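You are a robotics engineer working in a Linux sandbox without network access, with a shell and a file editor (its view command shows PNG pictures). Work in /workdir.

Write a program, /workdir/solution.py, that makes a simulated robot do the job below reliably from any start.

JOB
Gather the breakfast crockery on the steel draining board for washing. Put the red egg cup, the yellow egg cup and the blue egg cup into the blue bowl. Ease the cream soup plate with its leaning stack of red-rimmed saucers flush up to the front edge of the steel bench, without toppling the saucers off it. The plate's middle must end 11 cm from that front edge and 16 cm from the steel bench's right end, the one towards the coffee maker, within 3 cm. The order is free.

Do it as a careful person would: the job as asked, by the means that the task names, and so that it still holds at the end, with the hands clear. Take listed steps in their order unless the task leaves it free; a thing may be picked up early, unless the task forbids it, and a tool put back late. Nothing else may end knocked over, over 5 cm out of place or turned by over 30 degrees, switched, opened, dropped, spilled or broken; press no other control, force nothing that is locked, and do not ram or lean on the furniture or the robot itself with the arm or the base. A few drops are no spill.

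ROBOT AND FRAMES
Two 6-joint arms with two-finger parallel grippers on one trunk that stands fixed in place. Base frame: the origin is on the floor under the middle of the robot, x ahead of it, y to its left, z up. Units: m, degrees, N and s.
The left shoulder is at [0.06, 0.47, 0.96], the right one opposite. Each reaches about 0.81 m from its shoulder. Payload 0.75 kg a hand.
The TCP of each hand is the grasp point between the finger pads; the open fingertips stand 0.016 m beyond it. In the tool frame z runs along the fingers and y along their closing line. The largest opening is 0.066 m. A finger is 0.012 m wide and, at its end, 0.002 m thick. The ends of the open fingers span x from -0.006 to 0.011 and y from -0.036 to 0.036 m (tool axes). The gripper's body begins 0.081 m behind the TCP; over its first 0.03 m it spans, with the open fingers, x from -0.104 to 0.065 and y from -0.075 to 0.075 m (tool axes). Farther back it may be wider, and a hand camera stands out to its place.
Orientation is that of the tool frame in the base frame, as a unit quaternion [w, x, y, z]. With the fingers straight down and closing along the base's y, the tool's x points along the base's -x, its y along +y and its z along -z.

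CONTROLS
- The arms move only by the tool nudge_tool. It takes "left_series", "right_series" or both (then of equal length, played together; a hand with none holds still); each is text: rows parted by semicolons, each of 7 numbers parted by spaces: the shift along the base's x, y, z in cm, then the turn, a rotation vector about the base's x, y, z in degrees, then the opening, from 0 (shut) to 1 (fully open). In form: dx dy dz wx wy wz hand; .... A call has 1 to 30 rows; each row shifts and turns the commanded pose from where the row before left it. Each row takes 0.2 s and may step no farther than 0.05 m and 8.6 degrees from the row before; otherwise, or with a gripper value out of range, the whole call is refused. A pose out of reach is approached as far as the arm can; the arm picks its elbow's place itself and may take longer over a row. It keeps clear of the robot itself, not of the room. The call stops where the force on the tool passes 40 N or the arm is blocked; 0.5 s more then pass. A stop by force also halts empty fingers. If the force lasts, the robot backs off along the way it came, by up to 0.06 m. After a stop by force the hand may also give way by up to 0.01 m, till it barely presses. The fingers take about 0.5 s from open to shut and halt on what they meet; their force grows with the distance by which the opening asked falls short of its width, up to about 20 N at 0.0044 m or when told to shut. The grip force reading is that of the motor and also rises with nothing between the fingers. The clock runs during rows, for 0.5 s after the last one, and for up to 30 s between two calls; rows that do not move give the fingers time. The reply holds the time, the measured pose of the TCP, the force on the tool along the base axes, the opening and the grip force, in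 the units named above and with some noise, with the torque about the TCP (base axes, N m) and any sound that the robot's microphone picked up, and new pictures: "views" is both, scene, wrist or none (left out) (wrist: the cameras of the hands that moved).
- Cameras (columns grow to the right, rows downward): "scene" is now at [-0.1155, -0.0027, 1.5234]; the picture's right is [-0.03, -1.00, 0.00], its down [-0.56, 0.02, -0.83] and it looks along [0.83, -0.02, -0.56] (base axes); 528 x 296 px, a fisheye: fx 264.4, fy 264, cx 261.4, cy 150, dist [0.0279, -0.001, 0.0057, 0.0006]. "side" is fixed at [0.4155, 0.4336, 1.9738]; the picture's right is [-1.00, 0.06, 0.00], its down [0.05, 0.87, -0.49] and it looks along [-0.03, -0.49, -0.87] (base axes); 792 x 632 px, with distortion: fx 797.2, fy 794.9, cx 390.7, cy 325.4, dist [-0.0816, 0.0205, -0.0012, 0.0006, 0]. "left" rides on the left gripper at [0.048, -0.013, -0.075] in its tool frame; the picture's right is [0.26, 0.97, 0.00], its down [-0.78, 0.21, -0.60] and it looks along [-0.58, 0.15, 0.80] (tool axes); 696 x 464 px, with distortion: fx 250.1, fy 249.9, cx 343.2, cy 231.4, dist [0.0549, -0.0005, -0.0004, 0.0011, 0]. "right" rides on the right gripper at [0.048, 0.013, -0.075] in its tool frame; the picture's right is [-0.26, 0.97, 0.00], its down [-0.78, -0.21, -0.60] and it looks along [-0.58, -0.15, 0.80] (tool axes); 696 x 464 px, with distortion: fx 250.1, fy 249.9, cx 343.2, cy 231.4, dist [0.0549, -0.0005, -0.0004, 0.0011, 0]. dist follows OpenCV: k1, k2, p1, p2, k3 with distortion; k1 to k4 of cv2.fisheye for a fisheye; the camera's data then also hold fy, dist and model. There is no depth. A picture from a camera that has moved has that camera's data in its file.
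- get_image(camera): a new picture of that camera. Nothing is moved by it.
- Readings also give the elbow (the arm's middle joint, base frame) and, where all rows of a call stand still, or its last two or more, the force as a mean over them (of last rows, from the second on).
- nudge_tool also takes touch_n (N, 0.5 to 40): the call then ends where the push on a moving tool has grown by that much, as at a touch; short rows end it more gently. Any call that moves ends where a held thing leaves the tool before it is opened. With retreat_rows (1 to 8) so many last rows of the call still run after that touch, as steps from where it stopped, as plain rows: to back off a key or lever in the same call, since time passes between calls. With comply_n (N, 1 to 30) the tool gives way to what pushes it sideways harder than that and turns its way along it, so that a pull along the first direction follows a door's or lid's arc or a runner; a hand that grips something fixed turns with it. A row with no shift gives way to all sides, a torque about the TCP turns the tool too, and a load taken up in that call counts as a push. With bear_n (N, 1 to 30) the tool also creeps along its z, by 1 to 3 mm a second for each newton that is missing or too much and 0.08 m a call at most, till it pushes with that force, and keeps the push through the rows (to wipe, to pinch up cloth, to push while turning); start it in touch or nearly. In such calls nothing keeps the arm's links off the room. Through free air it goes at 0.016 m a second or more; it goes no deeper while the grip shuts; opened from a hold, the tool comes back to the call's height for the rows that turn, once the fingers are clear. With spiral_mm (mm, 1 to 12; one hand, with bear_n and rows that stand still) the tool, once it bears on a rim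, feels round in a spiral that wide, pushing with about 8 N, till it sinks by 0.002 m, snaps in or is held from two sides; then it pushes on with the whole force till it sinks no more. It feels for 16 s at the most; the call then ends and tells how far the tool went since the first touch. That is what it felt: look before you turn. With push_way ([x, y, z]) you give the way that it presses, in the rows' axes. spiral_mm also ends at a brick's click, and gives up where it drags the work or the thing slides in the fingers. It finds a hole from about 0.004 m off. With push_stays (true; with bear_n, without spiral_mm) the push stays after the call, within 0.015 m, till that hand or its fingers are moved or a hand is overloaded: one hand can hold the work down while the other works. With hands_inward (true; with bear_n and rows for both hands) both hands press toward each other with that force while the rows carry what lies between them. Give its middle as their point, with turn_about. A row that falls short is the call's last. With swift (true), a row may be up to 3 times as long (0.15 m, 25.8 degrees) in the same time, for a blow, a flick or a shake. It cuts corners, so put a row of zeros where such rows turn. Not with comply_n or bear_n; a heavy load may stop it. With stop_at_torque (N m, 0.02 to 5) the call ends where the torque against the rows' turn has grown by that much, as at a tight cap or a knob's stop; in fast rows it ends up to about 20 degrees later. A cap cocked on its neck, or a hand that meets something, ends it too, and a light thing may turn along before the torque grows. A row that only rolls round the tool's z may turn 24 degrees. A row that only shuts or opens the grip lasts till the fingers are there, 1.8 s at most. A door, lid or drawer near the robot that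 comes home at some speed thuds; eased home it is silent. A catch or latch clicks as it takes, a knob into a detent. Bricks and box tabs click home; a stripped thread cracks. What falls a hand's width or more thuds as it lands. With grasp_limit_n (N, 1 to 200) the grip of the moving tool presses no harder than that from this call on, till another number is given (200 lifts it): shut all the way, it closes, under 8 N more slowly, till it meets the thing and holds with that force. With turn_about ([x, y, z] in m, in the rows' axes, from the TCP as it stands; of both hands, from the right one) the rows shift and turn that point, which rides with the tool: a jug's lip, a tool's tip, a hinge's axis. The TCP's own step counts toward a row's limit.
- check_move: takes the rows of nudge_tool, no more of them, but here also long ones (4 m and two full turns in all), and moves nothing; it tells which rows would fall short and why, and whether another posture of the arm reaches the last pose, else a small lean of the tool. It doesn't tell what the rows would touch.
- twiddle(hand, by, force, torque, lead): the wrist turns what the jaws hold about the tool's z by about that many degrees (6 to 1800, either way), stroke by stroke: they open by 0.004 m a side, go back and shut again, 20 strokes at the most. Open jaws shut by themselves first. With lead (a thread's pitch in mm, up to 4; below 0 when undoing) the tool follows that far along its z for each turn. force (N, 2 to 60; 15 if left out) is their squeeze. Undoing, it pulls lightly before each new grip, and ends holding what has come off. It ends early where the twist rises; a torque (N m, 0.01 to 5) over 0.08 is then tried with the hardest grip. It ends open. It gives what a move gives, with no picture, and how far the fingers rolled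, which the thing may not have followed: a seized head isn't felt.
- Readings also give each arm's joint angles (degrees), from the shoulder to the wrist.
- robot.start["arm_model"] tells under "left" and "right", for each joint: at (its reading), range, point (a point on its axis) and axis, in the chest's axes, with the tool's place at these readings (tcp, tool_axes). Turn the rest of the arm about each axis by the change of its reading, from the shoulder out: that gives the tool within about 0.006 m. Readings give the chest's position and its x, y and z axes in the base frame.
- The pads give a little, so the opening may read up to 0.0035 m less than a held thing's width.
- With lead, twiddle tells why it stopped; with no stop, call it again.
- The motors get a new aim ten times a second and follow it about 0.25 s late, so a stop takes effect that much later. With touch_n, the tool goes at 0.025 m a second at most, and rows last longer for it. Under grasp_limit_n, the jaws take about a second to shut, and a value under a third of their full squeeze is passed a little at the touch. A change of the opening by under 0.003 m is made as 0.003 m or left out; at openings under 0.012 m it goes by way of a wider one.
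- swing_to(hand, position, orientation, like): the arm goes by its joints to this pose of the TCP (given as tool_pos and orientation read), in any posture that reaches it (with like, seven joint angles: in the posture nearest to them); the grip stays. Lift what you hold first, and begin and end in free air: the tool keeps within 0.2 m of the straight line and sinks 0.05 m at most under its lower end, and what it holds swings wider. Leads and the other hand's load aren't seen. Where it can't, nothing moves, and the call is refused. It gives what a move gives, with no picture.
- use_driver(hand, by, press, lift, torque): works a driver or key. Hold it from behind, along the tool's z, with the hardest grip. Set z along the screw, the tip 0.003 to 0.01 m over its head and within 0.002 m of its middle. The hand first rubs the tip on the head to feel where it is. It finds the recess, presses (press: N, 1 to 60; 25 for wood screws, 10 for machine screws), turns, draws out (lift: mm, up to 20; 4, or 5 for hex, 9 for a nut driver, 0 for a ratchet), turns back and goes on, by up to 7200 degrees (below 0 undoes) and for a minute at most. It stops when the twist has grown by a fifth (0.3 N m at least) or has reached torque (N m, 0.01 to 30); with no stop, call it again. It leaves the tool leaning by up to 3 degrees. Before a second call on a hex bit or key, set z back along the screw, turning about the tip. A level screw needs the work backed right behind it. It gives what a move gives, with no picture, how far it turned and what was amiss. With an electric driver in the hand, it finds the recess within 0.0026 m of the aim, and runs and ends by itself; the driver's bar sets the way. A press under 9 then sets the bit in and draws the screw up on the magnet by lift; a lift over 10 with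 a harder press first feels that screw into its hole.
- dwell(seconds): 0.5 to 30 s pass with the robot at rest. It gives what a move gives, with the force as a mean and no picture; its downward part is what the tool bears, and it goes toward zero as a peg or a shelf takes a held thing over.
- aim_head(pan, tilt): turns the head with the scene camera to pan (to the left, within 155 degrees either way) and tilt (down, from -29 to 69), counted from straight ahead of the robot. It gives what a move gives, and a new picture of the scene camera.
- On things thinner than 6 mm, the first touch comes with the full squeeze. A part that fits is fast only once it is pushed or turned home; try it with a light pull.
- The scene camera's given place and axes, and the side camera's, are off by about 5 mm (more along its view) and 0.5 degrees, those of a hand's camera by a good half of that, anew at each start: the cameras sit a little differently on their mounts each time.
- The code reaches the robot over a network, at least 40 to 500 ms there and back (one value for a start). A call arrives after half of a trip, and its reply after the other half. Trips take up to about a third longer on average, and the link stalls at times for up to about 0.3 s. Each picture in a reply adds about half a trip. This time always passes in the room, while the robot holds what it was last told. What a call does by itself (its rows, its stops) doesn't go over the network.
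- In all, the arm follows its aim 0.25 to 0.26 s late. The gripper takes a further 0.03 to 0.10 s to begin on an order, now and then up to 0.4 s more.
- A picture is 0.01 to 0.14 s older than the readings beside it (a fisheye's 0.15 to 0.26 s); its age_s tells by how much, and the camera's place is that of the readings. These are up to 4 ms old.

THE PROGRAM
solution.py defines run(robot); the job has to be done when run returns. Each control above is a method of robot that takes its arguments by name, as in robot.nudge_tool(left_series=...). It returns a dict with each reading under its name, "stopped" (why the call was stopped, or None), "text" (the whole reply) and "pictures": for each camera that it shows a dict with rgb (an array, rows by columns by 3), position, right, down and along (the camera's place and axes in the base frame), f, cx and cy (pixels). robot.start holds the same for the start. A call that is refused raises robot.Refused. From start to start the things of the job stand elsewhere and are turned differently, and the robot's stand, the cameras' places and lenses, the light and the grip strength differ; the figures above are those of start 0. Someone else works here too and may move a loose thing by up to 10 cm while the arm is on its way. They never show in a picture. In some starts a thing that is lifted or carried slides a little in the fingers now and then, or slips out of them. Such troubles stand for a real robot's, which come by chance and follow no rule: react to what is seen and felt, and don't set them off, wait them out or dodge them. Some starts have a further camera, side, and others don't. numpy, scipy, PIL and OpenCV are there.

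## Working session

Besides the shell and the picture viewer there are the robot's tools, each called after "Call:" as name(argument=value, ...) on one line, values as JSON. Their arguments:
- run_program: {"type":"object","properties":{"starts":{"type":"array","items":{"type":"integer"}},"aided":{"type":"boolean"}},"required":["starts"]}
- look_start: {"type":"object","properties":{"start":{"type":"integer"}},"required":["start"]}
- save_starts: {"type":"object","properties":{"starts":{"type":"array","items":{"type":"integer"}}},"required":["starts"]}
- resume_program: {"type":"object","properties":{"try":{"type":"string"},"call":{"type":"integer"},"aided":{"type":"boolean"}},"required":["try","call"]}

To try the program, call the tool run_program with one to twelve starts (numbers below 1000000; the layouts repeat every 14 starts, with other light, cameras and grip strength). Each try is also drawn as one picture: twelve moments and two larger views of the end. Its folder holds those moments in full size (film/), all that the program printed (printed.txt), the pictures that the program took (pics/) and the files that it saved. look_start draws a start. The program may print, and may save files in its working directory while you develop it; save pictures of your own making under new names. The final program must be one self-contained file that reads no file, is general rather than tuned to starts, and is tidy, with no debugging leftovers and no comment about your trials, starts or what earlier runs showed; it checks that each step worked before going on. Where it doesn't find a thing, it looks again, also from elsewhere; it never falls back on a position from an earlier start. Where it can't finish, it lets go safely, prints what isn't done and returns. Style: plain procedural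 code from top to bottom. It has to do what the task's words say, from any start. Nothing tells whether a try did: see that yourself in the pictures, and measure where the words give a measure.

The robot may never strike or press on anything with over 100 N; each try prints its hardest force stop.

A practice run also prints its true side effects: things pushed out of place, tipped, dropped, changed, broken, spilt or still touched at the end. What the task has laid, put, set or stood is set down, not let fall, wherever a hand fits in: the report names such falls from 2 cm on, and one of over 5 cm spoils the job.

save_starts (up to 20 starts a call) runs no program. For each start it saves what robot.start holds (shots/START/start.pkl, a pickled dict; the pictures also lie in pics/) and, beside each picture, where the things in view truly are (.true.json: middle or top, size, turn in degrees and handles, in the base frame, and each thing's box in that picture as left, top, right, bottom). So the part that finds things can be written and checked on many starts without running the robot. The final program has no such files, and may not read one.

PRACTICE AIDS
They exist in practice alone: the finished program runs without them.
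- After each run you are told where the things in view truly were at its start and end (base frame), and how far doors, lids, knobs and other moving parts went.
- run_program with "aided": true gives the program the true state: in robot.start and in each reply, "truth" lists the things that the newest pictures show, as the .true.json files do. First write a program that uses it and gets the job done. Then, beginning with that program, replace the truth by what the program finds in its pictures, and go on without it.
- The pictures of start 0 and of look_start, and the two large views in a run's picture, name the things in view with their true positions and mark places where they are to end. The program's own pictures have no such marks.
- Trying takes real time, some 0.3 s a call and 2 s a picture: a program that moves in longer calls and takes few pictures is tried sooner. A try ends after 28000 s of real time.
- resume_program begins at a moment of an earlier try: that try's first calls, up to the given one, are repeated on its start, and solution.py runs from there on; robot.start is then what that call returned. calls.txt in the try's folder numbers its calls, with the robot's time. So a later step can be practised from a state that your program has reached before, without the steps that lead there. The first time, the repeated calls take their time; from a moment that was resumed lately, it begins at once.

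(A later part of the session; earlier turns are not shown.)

```bash
cd /workdir; cat > summ.py <<'E'
import pickle, json, glob, os, sys
for i in sorted(int(x) for x in os.listdir('shots')):
    s=pickle.load(open(f'shots/{i}/start.pkl','rb'))
    print('==',i,list(s['pictures']), s['right_tool_pos'], s['left_tool_pos'], s['head pan, tilt'], s['pictures']['scene']['position'], s['chest position'])
    seen=set()
    for f in glob.glob(f'shots/{i}/pics/*.true.json'):
        for t in json.load(open(f))['things']:
            key=(t['name'],tuple(t.get('centre',t.get('top'))))
            if key in seen: continue
            seen.add(key)
    th={}
    for f in glob.glob(f'shots/{i}/pics/*.true.json'):
        for t in json.load(open(f))['things']:
            th[(t['name'],tuple(t.get('centre',t.get('top'))))]=t
    for k in sorted(th):
        t=th[k]; print('   ',k[0],k[1],t.get('size'),t.get('yaw'),t.get('tilt'))
E
python3 summ.py
```

```text
== 0 ['scene', 'right', 'left', 'side'] [0.2596, -0.1303, 1.1501] [0.3003, 0.4697, 1.1583] [-1.7, 34.0] [-0.1155 -0.0027  1.5234] [0.0001, -0.0001, 0.96]
    bowl (0.56, 0.074, 0.932) [0.14, 0.133, 0.063] 163.0 0
    coffee maker switch (0.524, -0.386, 1.01) None None None
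    egg cup (0.399, -0.258, 0.92) [0.046, 0.046, 0.04] -163.0 0
    egg cup (0.41, 0.062, 0.92) [0.046, 0.046, 0.04] 26.0 0
    egg cup (0.445, -0.05, 0.92) [0.046, 0.046, 0.04] -105.0 0
    saucer (0.6, -0.156, 0.916) [0.122, 0.122, 0.015] -90.0 0
    saucer (0.605, -0.161, 0.925) [0.122, 0.122, 0.015] -90.0 2
    small jar (0.43, -0.378, 0.851) [0.052, 0.052, 0.078] -90.0 0
    soup plate (0.6, -0.15, 0.92) [0.194, 0.194, 0.04] -90.0 0
    steel draining board (0.55, -0.08, 0.9) [0.36, 0.34] -90.0 None
== 1 ['scene', 'right', 'left', 'side'] [0.2841, -0.2125, 1.1742] [0.3007, 0.4705, 1.1738] [-25.7, 30.9] [-0.1231 -0.0403  1.5285] [-0.0, 0.0, 0.96]
    bowl (0.55, 0.053, 0.932) [0.14, 0.133, 0.063] 93.0 0
    coffee jug (0.396, -0.578, 1.024) [0.181, 0.134, 0.117] -104.0 0
    coffee maker (0.454, -0.505, 1.076) [0.301, 0.144, 0.312] -136.0 0
    coffee maker switch (0.474, -0.386, 1.01) None None None
    coffee maker tank lid (0.576, -0.488, 1.274) None None None
    coffee maker water arm with the filter lid (0.415, -0.55, 1.228) None None None
    egg cup (0.371, -0.266, 0.92) [0.046, 0.046, 0.04] 87.0 0
    egg cup (0.382, -0.047, 0.92) [0.046, 0.046, 0.04] -101.0 0
    egg cup (0.406, 0.029, 0.92) [0.046, 0.046, 0.04] -52.0 0
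    filter holder (0.394, -0.571, 1.15) [0.178, 0.142, 0.129] -116.0 0
    pull-out bread board (0.541, -0.097, 0.836) None None None
    saucer (0.55, -0.156, 0.916) [0.122, 0.122, 0.015] -90.0 0
    saucer (0.555, -0.161, 0.925) [0.122, 0.122, 0.015] -90.0 2
    small jar (0.38, -0.378, 0.851) [0.052, 0.052, 0.078] -90.0 0
    soup plate (0.55, -0.15, 0.92) [0.194, 0.194, 0.04] -90.0 0
    steel draining board (0.5, -0.08, 0.9) [0.36, 0.34] -90.0 None
== 2 ['scene', 'right', 'left', 'side'] [0.3057, -0.1796, 1.1499] [0.3006, 0.4703, 1.158] [13.4, 47.8] [-0.1278  0.0188  1.5024] [0.0001, 0.0, 0.9599]
    bowl (0.515, 0.069, 0.932) [0.14, 0.133, 0.063] -11.0 0
    coffee maker (0.404, -0.505, 1.076) [0.301, 0.144, 0.312] -136.0 0
    coffee maker switch (0.424, -0.386, 1.01) None None None
    coffee maker tank lid (0.526, -0.488, 1.274) None None None
    coffee maker water arm with the filter lid (0.365, -0.55, 1.228) None None None
    egg cup (0.279, -0.037, 0.92) [0.046, 0.046, 0.04] 149.0 0
    egg cup (0.305, -0.252, 0.92) [0.046, 0.046, 0.04] -79.0 0
    egg cup (0.357, 0.001, 0.92) [0.046, 0.046, 0.04] 97.0 0
    filter holder (0.344, -0.571, 1.15) [0.178, 0.142, 0.129] -116.0 0
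    pull-out bread board (0.491, -0.096, 0.836) None None None
    saucer (0.5, -0.156, 0.916) [0.122, 0.122, 0.015] -90.0 0
    saucer (0.505, -0.161, 0.925) [0.122, 0.122, 0.015] -90.0 2
    small jar (0.33, -0.378, 0.851) [0.052, 0.052, 0.078] -90.0 0
    soup plate (0.5, -0.15, 0.92) [0.194, 0.194, 0.04] -90.0 0
    steel draining board (0.45, -0.08, 0.9) [0.36, 0.34] -90.0 None
    tap spout (0.694, 0.367, 1.187) None None None
== 3 ['scene', 'right', 'left', 'side'] [0.2605, -0.1264, 1.1494] [0.2751, 0.0944, 1.1491] [24.0, 35.7] [-0.1242  0.0367  1.5207] [0.0, -0.0, 0.96]
    bowl (0.555, 0.105, 0.932) [0.14, 0.133, 0.063] 179.0 0
    coffee jug (0.346, -0.528, 1.024) [0.181, 0.134, 0.117] -104.0 0
    coffee maker (0.404, -0.455, 1.076) [0.301, 0.144, 0.312] -136.0 0
    coffee maker switch (0.424, -0.336, 1.01) None None None
    coffee maker tank lid (0.526, -0.438, 1.274) None None None
    coffee maker water arm with the filter lid (0.365, -0.5, 1.228) None None None
    egg cup (0.283, 0.033, 0.92) [0.046, 0.046, 0.04] 67.0 0
    egg cup (0.296, -0.1, 0.92) [0.046, 0.046, 0.04] -81.0 0
    egg cup (0.347, 0.138, 0.92) [0.046, 0.046, 0.04] -159.0 0
    filter holder (0.344, -0.521, 1.15) [0.178, 0.142, 0.129] -116.0 0
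    pull-out bread board (0.491, -0.046, 0.836) None None None
    saucer (0.5, -0.106, 0.916) [0.122, 0.122, 0.015] -90.0 0
    saucer (0.505, -0.111, 0.925) [0.122, 0.122, 0.015] -90.0 2
    small jar (0.33, -0.328, 0.851) [0.052, 0.052, 0.078] -90.0 0
    soup plate (0.5, -0.1, 0.92) [0.194, 0.194, 0.04] -90.0 0
    steel draining board (0.45, -0.03, 0.9) [0.36, 0.34] -90.0 None
== 4 ['scene', 'right', 'left', 'side'] [0.2895, -0.2044, 1.1503] [0.2823, 0.0697, 1.1496] [-7.0, 23.2] [-0.1119 -0.0116  1.5412] [0.0001, -0.0, 0.96]
    bowl (0.645, 0.075, 0.932) [0.14, 0.133, 0.063] 11.0 0
    coffee jug (0.446, -0.578, 1.024) [0.181, 0.134, 0.117] -104.0 0
    coffee maker (0.504, -0.505, 1.076) [0.301, 0.144, 0.312] -136.0 0
    coffee maker switch (0.524, -0.386, 1.01) None None None
    coffee maker water arm with the filter lid (0.465, -0.55, 1.228) None None None
    dishwasher power button (0.346, -0.383, 0.757) None None None
    egg cup (0.38, -0.041, 0.92) [0.046, 0.046, 0.04] -153.0 0
    egg cup (0.426, -0.251, 0.92) [0.046, 0.046, 0.04] 109.0 0
    egg cup (0.52, 0.086, 0.92) [0.046, 0.046, 0.04] -15.0 0
    filter holder (0.444, -0.571, 1.15) [0.178, 0.142, 0.129] -116.0 0
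    pull-out bread board (0.591, -0.096, 0.836) None None None
    saucer (0.6, -0.156, 0.916) [0.122, 0.122, 0.015] -90.0 0
    saucer (0.605, -0.161, 0.925) [0.122, 0.122, 0.015] -90.0 2
    small jar (0.43, -0.378, 0.851) [0.052, 0.052, 0.078] -90.0 0
    soup plate (0.6, -0.15, 0.92) [0.194, 0.194, 0.04] -90.0 0
    steel draining board (0.55, -0.08, 0.9) [0.36, 0.34] -90.0 None
== 5 ['scene', 'right', 'left', 'side'] [0.2616, -0.1261, 1.15] [0.2738, 0.0975, 1.1489] [-20.2, 27.4] [-0.1182 -0.0326  1.5342] [0.0, -0.0, 0.9599]
    bowl (0.565, 0.06, 0.932) [0.14, 0.133, 0.063] -86.0 0
    coffee maker switch (0.524, -0.386, 1.01) None None None
    egg cup (0.372, -0.032, 0.92) [0.046, 0.046, 0.04] -157.0 0
    egg cup (0.421, -0.229, 0.92) [0.046, 0.046, 0.04] -179.0 0
    egg cup (0.439, 0.095, 0.92) [0.046, 0.046, 0.04] -16.0 0
    saucer (0.6, -0.156, 0.916) [0.122, 0.122, 0.015] -90.0 0
    saucer (0.605, -0.161, 0.925) [0.122, 0.122, 0.015] -90.0 2
    small jar (0.43, -0.378, 0.851) [0.052, 0.052, 0.078] -90.0 0
    soup plate (0.6, -0.15, 0.92) [0.194, 0.194, 0.04] -90.0 0
    steel draining board (0.55, -0.08, 0.9) [0.36, 0.34] -90.0 None
== 6 ['scene', 'right', 'left', 'side'] [0.2815, -0.2154, 1.151] [0.2806, 0.0761, 1.1488] [-22.4, 32.3] [-0.1216 -0.0352  1.5262] [-0.0, 0.0, 0.9599]
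    bowl (0.588, 0.014, 0.932) [0.14, 0.133, 0.063] 141.0 0
    coffee maker (0.504, -0.555, 1.076) [0.301, 0.144, 0.312] -136.0 0
    coffee maker switch (0.524, -0.436, 1.01) None None None
    coffee maker water arm with the filter lid (0.465, -0.6, 1.228) None None None
    egg cup (0.406, -0.072, 0.92) [0.046, 0.046, 0.04] 74.0 0
    egg cup (0.414, -0.16, 0.92) [0.046, 0.046, 0.04] -127.0 0
    egg cup (0.43, 0.026, 0.92) [0.046, 0.046, 0.04] -71.0 0
    filter holder (0.444, -0.621, 1.15) [0.178, 0.142, 0.129] -116.0 0
    pull-out bread board (0.591, -0.147, 0.836) None None None
    saucer (0.6, -0.206, 0.916) [0.122, 0.122, 0.015] -90.0 0
    saucer (0.605, -0.211, 0.925) [0.122, 0.122, 0.015] -90.0 2
    small jar (0.43, -0.428, 0.851) [0.052, 0.052, 0.078] -90.0 0
    soup plate (0.6, -0.2, 0.92) [0.194, 0.194, 0.04] -90.0 0
    steel draining board (0.55, -0.13, 0.9) [0.36, 0.34] -90.0 None
== 7 ['scene', 'right', 'left', 'side'] [0.2562, -0.1357, 1.1496] [0.2755, 0.0923, 1.1493] [-11.2, 35.2] [-0.1178 -0.0176  1.5216] [-0.0, 0.0001, 0.96]
    bowl (0.472, 0.133, 0.932) [0.14, 0.133, 0.063] 88.0 0
    coffee jug (0.396, -0.528, 1.024) [0.181, 0.134, 0.117] -104.0 0
    coffee maker (0.454, -0.455, 1.076) [0.301, 0.144, 0.312] -136.0 0
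    coffee maker switch (0.474, -0.336, 1.01) None None None
    coffee maker water arm with the filter lid (0.415, -0.5, 1.228) None None None
    dishwasher power button (0.296, -0.333, 0.757) None None None
    egg cup (0.335, 0.123, 0.92) [0.046, 0.046, 0.04] 13.0 0
    egg cup (0.341, -0.132, 0.92) [0.046, 0.046, 0.04] 156.0 0
    egg cup (0.408, -0.053, 0.92) [0.046, 0.046, 0.04] 94.0 0
    filter holder (0.394, -0.521, 1.15) [0.178, 0.142, 0.129] -116.0 0
    pull-out bread board (0.541, -0.046, 0.836) None None None
    saucer (0.55, -0.106, 0.916) [0.122, 0.122, 0.015] -90.0 0
    saucer (0.555, -0.111, 0.925) [0.122, 0.122, 0.015] -90.0 2
    small jar (0.38, -0.328, 0.851) [0.052, 0.052, 0.078] -90.0 0
    soup plate (0.55, -0.1, 0.92) [0.194, 0.194, 0.04] -90.0 0
    steel draining board (0.5, -0.03, 0.9) [0.36, 0.34] -90.0 None
== 8 ['scene', 'right', 'left', 'side'] [0.2794, -0.0793, 1.1493] [0.2693, 0.1085, 1.1495] [-18.5, 60.9] [-0.143  -0.0213  1.4854] [-0.0, 0.0, 0.96]
    bowl (0.425, 0.097, 0.932) [0.14, 0.133, 0.063] -94.0 0
    coffee maker (0.404, -0.455, 1.076) [0.301, 0.144, 0.312] -136.0 0
    coffee maker switch (0.424, -0.336, 1.01) None None None
    coffee maker water arm with the filter lid (0.365, -0.5, 1.228) None None None
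    egg cup (0.277, 0.134, 0.92) [0.046, 0.046, 0.04] 80.0 0
    egg cup (0.278, 0.061, 0.92) [0.046, 0.046, 0.04] 44.0 0
    egg cup (0.325, -0.041, 0.92) [0.046, 0.046, 0.04] 28.0 0
    filter holder (0.344, -0.521, 1.15) [0.178, 0.142, 0.129] -116.0 0
    pull-out bread board (0.491, -0.046, 0.836) None None None
    saucer (0.5, -0.106, 0.916) [0.122, 0.122, 0.015] -90.0 0
    saucer (0.505, -0.111, 0.925) [0.122, 0.122, 0.015] -90.0 2
    sink squeegee (0.695, -0.001, 1.001) [0.184, 0.024, 0.211] -90.0 14
    small jar (0.33, -0.328, 0.851) [0.052, 0.052, 0.078] -90.0 0
    soup plate (0.5, -0.1, 0.92) [0.194, 0.194, 0.04] -90.0 0
    steel draining board (0.45, -0.03, 0.9) [0.36, 0.34] -90.0 None
    top sink bench drawer (0.458, -0.046, 0.745) None None None
== 9 ['scene', 'right', 'left', 'side'] [0.2757, -0.0916, 1.149] [0.2706, 0.1056, 1.1489] [-14.5, 60.6] [-0.1415 -0.0169  1.4857] [0.0002, 0.0, 0.9601]
    bowl (0.529, 0.15, 0.932) [0.14, 0.133, 0.063] 93.0 0
    coffee jug (0.396, -0.478, 1.024) [0.181, 0.134, 0.117] -104.0 0
    coffee maker (0.454, -0.405, 1.076) [0.301, 0.144, 0.312] -136.0 0
    coffee maker switch (0.474, -0.286, 1.01) None None None
    coffee maker water arm with the filter lid (0.415, -0.45, 1.228) None None None
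    dishwasher power button (0.296, -0.283, 0.757) None None None
    egg cup (0.337, -0.098, 0.92) [0.046, 0.046, 0.04] -121.0 0
    egg cup (0.381, 0.192, 0.92) [0.046, 0.046, 0.04] -17.0 0
    egg cup (0.397, -0.003, 0.92) [0.046, 0.046, 0.04] 26.0 0
    filter holder (0.394, -0.471, 1.15) [0.178, 0.142, 0.129] -116.0 0
    pull-out bread board (0.541, 0.004, 0.836) None None None
    saucer (0.55, -0.056, 0.916) [0.122, 0.122, 0.015] -90.0 0
    saucer (0.555, -0.061, 0.925) [0.122, 0.122, 0.015] -90.0 2
    small jar (0.38, -0.278, 0.851) [0.052, 0.052, 0.078] -90.0 0
    soup plate (0.55, -0.05, 0.92) [0.194, 0.194, 0.04] -90.0 0
    steel draining board (0.5, 0.02, 0.9) [0.36, 0.34] -90.0 None
== 10 ['scene', 'right', 'left', 'side'] [0.2615, -0.1252, 1.1494] [0.2812, 0.0725, 1.1492] [-10.7, 24.4] [-0.1132 -0.0178  1.5391] [-0.0002, -0.0002, 0.9599]
    bowl (0.621, 0.074, 0.932) [0.14, 0.133, 0.063] 72.0 0
    coffee maker (0.454, -0.505, 1.076) [0.301, 0.144, 0.312] -136.0 0
    coffee maker switch (0.474, -0.386, 1.01) None None None
    egg cup (0.354, -0.152, 0.92) [0.046, 0.046, 0.04] 106.0 0
    egg cup (0.368, -0.03, 0.92) [0.046, 0.046, 0.04] -76.0 0
    egg cup (0.487, 0.067, 0.92) [0.046, 0.046, 0.04] -11.0 0
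    pull-out bread board (0.541, -0.097, 0.836) None None None
    saucer (0.55, -0.156, 0.916) [0.122, 0.122, 0.015] -90.0 0
    saucer (0.555, -0.161, 0.925) [0.122, 0.122, 0.015] -90.0 2
    small jar (0.38, -0.378, 0.851) [0.052, 0.052, 0.078] -90.0 0
    soup plate (0.55, -0.15, 0.92) [0.194, 0.194, 0.04] -90.0 0
    steel draining board (0.5, -0.08, 0.9) [0.36, 0.34] -90.0 None
== 11 ['scene', 'right', 'left', 'side'] [0.2898, -0.2046, 1.1504] [0.2999, 0.4703, 1.1581] [-26.0, 36.9] [-0.1263 -0.0393  1.5188] [0.0001, 0.0001, 0.9599]
    bowl (0.504, 0.085, 0.932) [0.14, 0.133, 0.063] -178.0 0
    coffee jug (0.396, -0.578, 1.024) [0.181, 0.134, 0.117] -104.0 0
    coffee maker (0.454, -0.505, 1.076) [0.301, 0.144, 0.312] -136.0 0
    coffee maker switch (0.474, -0.386, 1.01) None None None
    coffee maker tank lid (0.576, -0.488, 1.274) None None None
    coffee maker water arm with the filter lid (0.415, -0.55, 1.228) None None None
    egg cup (0.322, 0.094, 0.92) [0.046, 0.046, 0.04] 155.0 0
    egg cup (0.34, -0.259, 0.92) [0.046, 0.046, 0.04] -143.0 0
    egg cup (0.389, -0.117, 0.92) [0.046, 0.046, 0.04] -105.0 0
    filter holder (0.394, -0.571, 1.15) [0.178, 0.142, 0.129] -116.0 0
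    pull-out bread board (0.541, -0.096, 0.836) None None None
    saucer (0.55, -0.156, 0.916) [0.122, 0.122, 0.015] -90.0 0
    saucer (0.555, -0.161, 0.925) [0.122, 0.122, 0.015] -90.0 2
    small jar (0.38, -0.378, 0.851) [0.052, 0.052, 0.078] -90.0 0
    soup plate (0.55, -0.15, 0.92) [0.194, 0.194, 0.04] -90.0 0
    steel draining board (0.5, -0.08, 0.9) [0.36, 0.34] -90.0 None
== 12 ['scene', 'right', 'left', 'side'] [0.2684, -0.11, 1.1489] [0.2775, 0.0833, 1.1494] [18.7, 41.5] [-0.1249  0.0277  1.5117] [-0.0, 0.0001, 0.9602]
    bowl (0.578, 0.078, 0.932) [0.14, 0.133, 0.063] -77.0 0
    coffee maker (0.454, -0.505, 1.076) [0.301, 0.144, 0.312] -136.0 0
    coffee maker switch (0.474, -0.386, 1.01) None None None
    egg cup (0.33, 0.105, 0.92) [0.046, 0.046, 0.04] 120.0 0
    egg cup (0.345, -0.101, 0.92) [0.046, 0.046, 0.04] -177.0 0
    egg cup (0.451, 0.021, 0.92) [0.046, 0.046, 0.04] 72.0 0
    pull-out bread board (0.541, -0.096, 0.836) None None None
    saucer (0.55, -0.156, 0.916) [0.122, 0.122, 0.015] -90.0 0
    saucer (0.555, -0.161, 0.925) [0.122, 0.122, 0.015] -90.0 2
    small jar (0.38, -0.378, 0.851) [0.052, 0.052, 0.078] -90.0 0
    soup plate (0.55, -0.15, 0.92) [0.194, 0.194, 0.04] -90.0 0
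    steel draining board (0.5, -0.08, 0.9) [0.36, 0.34] -90.0 None
== 13 ['scene', 'right', 'left', 'side'] [0.274, -0.0963, 1.1492] [0.2771, 0.088, 1.1493] [17.6, 48.8] [-0.1303  0.0243  1.5012] [-0.0001, 0.0, 0.96]
    bowl (0.582, 0.118, 0.932) [0.14, 0.133, 0.063] -81.0 0
    coffee maker (0.454, -0.455, 1.076) [0.301, 0.144, 0.312] -136.0 0
    coffee maker switch (0.474, -0.336, 1.01) None None None
    coffee maker water arm with the filter lid (0.415, -0.5, 1.228) None None None
    egg cup (0.322, -0.136, 0.92) [0.046, 0.046, 0.04] -68.0 0
    egg cup (0.331, 0.157, 0.92) [0.046, 0.046, 0.04] -137.0 0
    egg cup (0.371, 0.07, 0.92) [0.046, 0.046, 0.04] 168.0 0
    filter holder (0.394, -0.521, 1.15) [0.178, 0.142, 0.129] -116.0 0
    pull-out bread board (0.541, -0.046, 0.836) None None None
    saucer (0.55, -0.106, 0.916) [0.122, 0.122, 0.015] -90.0 0
    saucer (0.555, -0.111, 0.925) [0.122, 0.122, 0.015] -90.0 2
    small jar (0.38, -0.328, 0.851) [0.052, 0.052, 0.078] -90.0 0
    soup plate (0.55, -0.1, 0.92) [0.194, 0.194, 0.04] -90.0 0
    steel draining board (0.5, -0.03, 0.9) [0.36, 0.34] -90.0 None
== 14 ['scene', 'right', 'left', 'side'] [0.2989, -0.1901, 1.15] [0.284, 0.0657, 1.1491] [-4.5, 33.5] [-0.1155 -0.0072  1.5242] [0.0002, 0.0, 0.96]
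    bowl (0.56, 0.074, 0.932) [0.14, 0.133, 0.063] 163.0 0
    coffee jug (0.446, -0.578, 1.024) [0.181, 0.134, 0.117] -104.0 0
    coffee maker (0.504, -0.505, 1.076) [0.301, 0.144, 0.312] -136.0 0
    coffee maker water arm with the filter lid (0.465, -0.55, 1.228) None None None
    dishwasher power button (0.346, -0.383, 0.757) None None None
    egg cup (0.399, -0.258, 0.92) [0.046, 0.046, 0.04] -163.0 0
    egg cup (0.41, 0.062, 0.92) [0.046, 0.046, 0.04] 26.0 0
    egg cup (0.445, -0.05, 0.92) [0.046, 0.046, 0.04] -105.0 0
    filter holder (0.444, -0.571, 1.15) [0.178, 0.142, 0.129] -116.0 0
    pull-out bread board (0.591, -0.097, 0.836) None None None
    saucer (0.6, -0.156, 0.916) [0.122, 0.122, 0.015] -90.0 0
    saucer (0.605, -0.161, 0.925) [0.122, 0.122, 0.015] -90.0 2
    small jar (0.43, -0.378, 0.851) [0.052, 0.052, 0.078] -90.0 0
    soup plate (0.6, -0.15, 0.92) [0.194, 0.194, 0.04] -90.0 0
    steel draining board (0.55, -0.08, 0.9) [0.36, 0.34] -90.0 None
== 15 ['scene', 'right', 'left', 'side'] [0.3023, -0.185, 1.1781] [0.281, 0.0761, 1.1493] [7.2, 54.4] [-0.1328  0.0094  1.4934] [-0.0, -0.0, 0.9599]
    bowl (0.55, 0.053, 0.932) [0.14, 0.133, 0.063] 93.0 0
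    coffee jug (0.396, -0.578, 1.024) [0.181, 0.134, 0.117] -104.0 0
    coffee maker (0.454, -0.505, 1.076) [0.301, 0.144, 0.312] -136.0 0
    coffee maker switch (0.474, -0.386, 1.01) None None None
    coffee maker tank lid (0.576, -0.488, 1.274) None None None
    coffee maker water arm with the filter lid (0.415, -0.55, 1.228) None None None
    egg cup (0.371, -0.266, 0.92) [0.046, 0.046, 0.04] 87.0 0
    egg cup (0.382, -0.047, 0.92) [0.046, 0.046, 0.04] -101.0 0
    egg cup (0.406, 0.029, 0.92) [0.046, 0.046, 0.04] -52.0 0
    filter holder (0.394, -0.571, 1.15) [0.178, 0.142, 0.129] -116.0 0
    pull-out bread board (0.541, -0.097, 0.836) None None None
    saucer (0.55, -0.156, 0.916) [0.122, 0.122, 0.015] -90.0 0
    saucer (0.555, -0.161, 0.925) [0.122, 0.122, 0.015] -90.0 2
    small jar (0.38, -0.378, 0.851) [0.052, 0.052, 0.078] -90.0 0
    soup plate (0.55, -0.15, 0.92) [0.194, 0.194, 0.04] -90.0 0
    steel draining board (0.5, -0.08, 0.9) [0.36, 0.34] -90.0 None
== 16 ['scene', 'right', 'left', 'side'] [0.2746, -0.2243, 1.1506] [0.2806, 0.0755, 1.1489] [-5.8, 28.2] [-0.1132 -0.0095  1.5328] [-0.0, -0.0001, 0.9599]
    bowl (0.515, 0.069, 0.932) [0.14, 0.133, 0.063] -11.0 0
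    coffee jug (0.346, -0.578, 1.024) [0.181, 0.134, 0.117] -104.0 0
    coffee maker (0.404, -0.505, 1.076) [0.301, 0.144, 0.312] -136.0 0
    coffee maker switch (0.424, -0.386, 1.01) None None None
    coffee maker tank lid (0.526, -0.488, 1.274) None None None
    coffee maker water arm with the filter lid (0.365, -0.55, 1.228) None None None
    egg cup (0.279, -0.037, 0.92) [0.046, 0.046, 0.04] 149.0 0
    egg cup (0.305, -0.252, 0.92) [0.046, 0.046, 0.04] -79.0 0
    egg cup (0.357, 0.001, 0.92) [0.046, 0.046, 0.04] 97.0 0
    filter holder (0.344, -0.571, 1.15) [0.178, 0.142, 0.129] -116.0 0
    pull-out bread board (0.491, -0.096, 0.836) None None None
    saucer (0.5, -0.156, 0.916) [0.122, 0.122, 0.015] -90.0 0
    saucer (0.505, -0.161, 0.925) [0.122, 0.122, 0.015] -90.0 2
    small jar (0.33, -0.378, 0.851) [0.052, 0.052, 0.078] -90.0 0
    soup plate (0.5, -0.15, 0.92) [0.194, 0.194, 0.04] -90.0 0
    steel draining board (0.45, -0.08, 0.9) [0.36, 0.34] -90.0 None
== 17 ['scene', 'right', 'left', 'side'] [0.2769, -0.0876, 1.1491] [0.2666, 0.1158, 1.149] [-22.7, 35.5] [-0.1234 -0.0349  1.5211] [0.0002, 0.0001, 0.9602]
    bowl (0.555, 0.105, 0.932) [0.14, 0.133, 0.063] 179.0 0
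    coffee maker (0.404, -0.455, 1.076) [0.301, 0.144, 0.312] -136.0 0
    coffee maker switch (0.424, -0.336, 1.01) None None None
    coffee maker water arm with the filter lid (0.365, -0.5, 1.228) None None None
    egg cup (0.283, 0.033, 0.92) [0.046, 0.046, 0.04] 67.0 0
    egg cup (0.296, -0.1, 0.92) [0.046, 0.046, 0.04] -81.0 0
    egg cup (0.347, 0.138, 0.92) [0.046, 0.046, 0.04] -159.0 0
    filter holder (0.344, -0.521, 1.15) [0.178, 0.142, 0.129] -116.0 0
    pull-out bread board (0.491, -0.046, 0.836) None None None
    saucer (0.5, -0.106, 0.916) [0.122, 0.122, 0.015] -90.0 0
    saucer (0.505, -0.111, 0.925) [0.122, 0.122, 0.015] -90.0 2
    sink squeegee (0.695, -0.001, 1.001) [0.184, 0.024, 0.211] -90.0 14
    small jar (0.33, -0.328, 0.851) [0.052, 0.052, 0.078] -90.0 0
    soup plate (0.5, -0.1, 0.92) [0.194, 0.194, 0.04] -90.0 0
    steel draining board (0.45, -0.03, 0.9) [0.36, 0.34] -90.0 None
    top sink bench drawer (0.458, -0.046, 0.745) None None None
== 18 ['scene', 'right', 'left', 'side'] [0.3051, -0.1803, 1.15] [0.2754, 0.0933, 1.1496] [-4.2, 27.7] [-0.1128 -0.0069  1.5336] [-0.0002, -0.0001, 0.9598]
    bowl (0.645, 0.075, 0.932) [0.14, 0.133, 0.063] 10.0 0
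    coffee jug (0.446, -0.578, 1.024) [0.181, 0.134, 0.117] -104.0 0
    coffee maker (0.504, -0.505, 1.076) [0.301, 0.144, 0.312] -136.0 0
    coffee maker switch (0.524, -0.386, 1.01) None None None
    coffee maker water arm with the filter lid (0.465, -0.55, 1.228) None None None
    dishwasher power button (0.346, -0.383, 0.757) None None None
    egg cup (0.38, -0.041, 0.92) [0.046, 0.046, 0.04] -153.0 0
    egg cup (0.426, -0.251, 0.92) [0.046, 0.046, 0.04] 109.0 0
    egg cup (0.52, 0.086, 0.92) [0.046, 0.046, 0.04] -15.0 0
    filter holder (0.444, -0.571, 1.15) [0.178, 0.142, 0.129] -116.0 0
    pull-out bread board (0.591, -0.097, 0.836) None None None
    saucer (0.6, -0.156, 0.916) [0.122, 0.122, 0.015] -90.0 0
    saucer (0.605, -0.161, 0.925) [0.122, 0.122, 0.015] -90.0 2
    small jar (0.43, -0.378, 0.851) [0.052, 0.052, 0.078] -90.0 0
    soup plate (0.6, -0.15, 0.92) [0.194, 0.194, 0.04] -90.0 0
    steel draining board (0.55, -0.08, 0.9) [0.36, 0.34] -90.0 None
== 19 ['scene', 'right', 'left', 'side'] [0.3045, -0.182, 1.15] [0.2737, 0.0977, 1.149] [-30.7, 49.0] [-0.1364 -0.0419  1.4986] [-0.0002, -0.0, 0.96]
    bowl (0.565, 0.06, 0.932) [0.14, 0.133, 0.063] -86.0 0
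    coffee jug (0.446, -0.578, 1.024) [0.181, 0.134, 0.117] -104.0 0
    coffee maker (0.504, -0.505, 1.076) [0.301, 0.144, 0.312] -136.0 0
    coffee maker switch (0.524, -0.386, 1.01) None None None
    coffee maker water arm with the filter lid (0.465, -0.55, 1.228) None None None
    dishwasher power button (0.346, -0.383, 0.757) None None None
    egg cup (0.372, -0.032, 0.92) [0.046, 0.046, 0.04] -157.0 0
    egg cup (0.421, -0.229, 0.92) [0.046, 0.046, 0.04] -179.0 0
    egg cup (0.439, 0.095, 0.92) [0.046, 0.046, 0.04] -16.0 0
    filter holder (0.444, -0.571, 1.15) [0.178, 0.142, 0.129] -116.0 0
    pull-out bread board (0.591, -0.097, 0.836) None None None
    saucer (0.6, -0.156, 0.916) [0.122, 0.122, 0.015] -90.0 0
    saucer (0.605, -0.161, 0.925) [0.122, 0.122, 0.015] -90.0 2
    small jar (0.43, -0.378, 0.851) [0.052, 0.052, 0.078] -90.0 0
    soup plate (0.6, -0.15, 0.92) [0.194, 0.194, 0.04] -90.0 0
    steel draining board (0.55, -0.08, 0.9) [0.36, 0.34] -90.0 None
```

```bash
cd /workdir; python3 -c "
import cv2, numpy as np
ims=[cv2.imread(f'shots/{i}/pics/000_scene.png') for i in range(12)]
cv2.imwrite('m_scene.png', np.vstack([np.hstack(ims[r*3:r*3+3]) for r in range(4)]))
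im=cv2.imread('shots/0/pics/000_scene.png'); cv2.imwrite('m_s0.png', cv2.resize(im,None,fx=3,fy=3,interpolation=cv2.INTER_CUBIC))
"
```

```text
(no output)
```

View /workdir/m_scene.png

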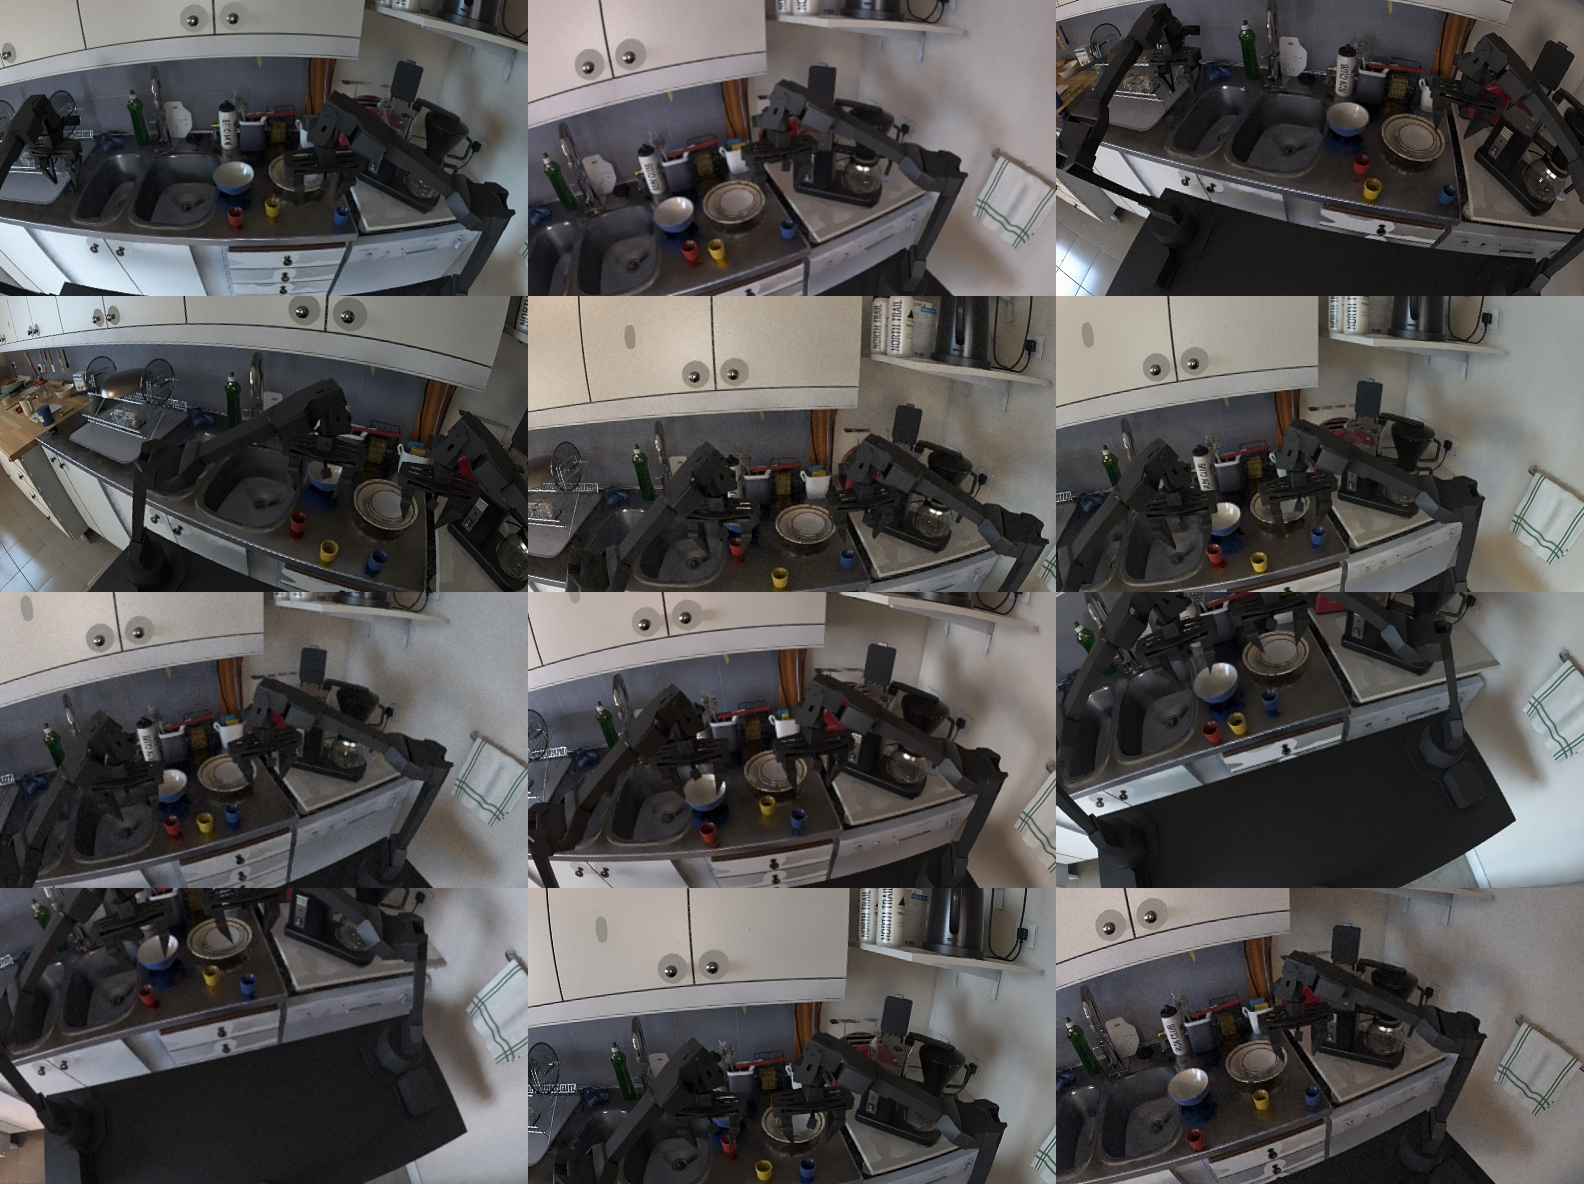

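View /workdir/m_s0.png

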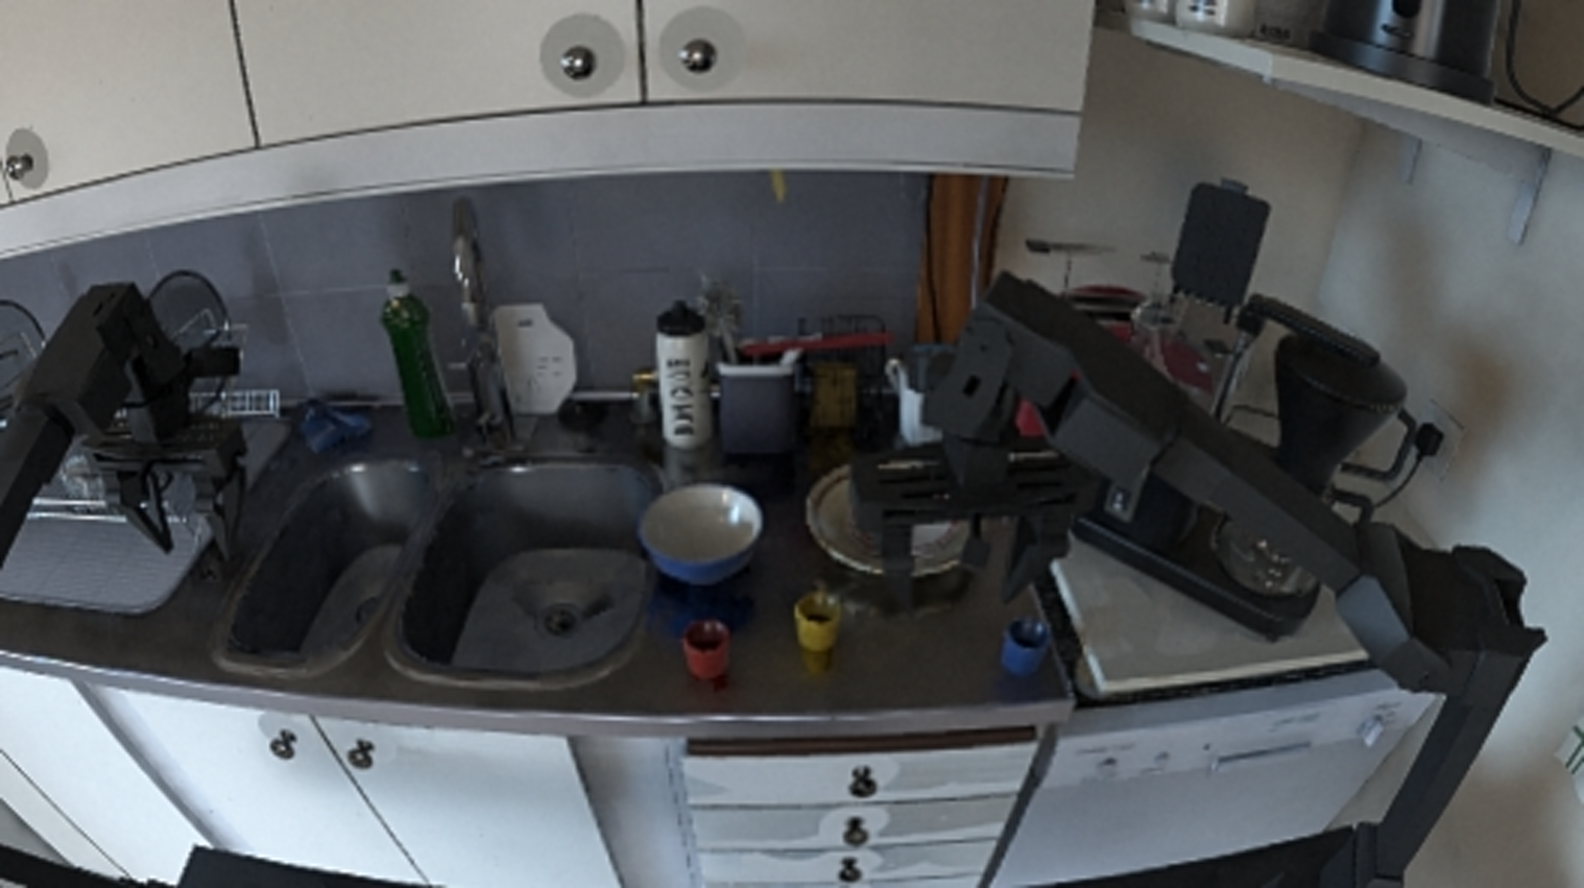

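```bash
cd /workdir; python3 -c "
import cv2, numpy as np
im=cv2.imread('shots/0/pics/000_side.png')[220:540,120:480]; cv2.imwrite('m_a.png', cv2.convertScaleAbs(cv2.resize(im,None,fx=3.5,fy=3.5,interpolation=cv2.INTER_CUBIC),alpha=1.6))
ims=[cv2.imread(f'shots/{i}/pics/000_right.png') for i in (2,3,8,9)]
cv2.imwrite('m_b.png', np.vstack([np.hstack(ims[r*2:r*2+2]) for r in range(2)]))
"
```

```text
(no output)
```

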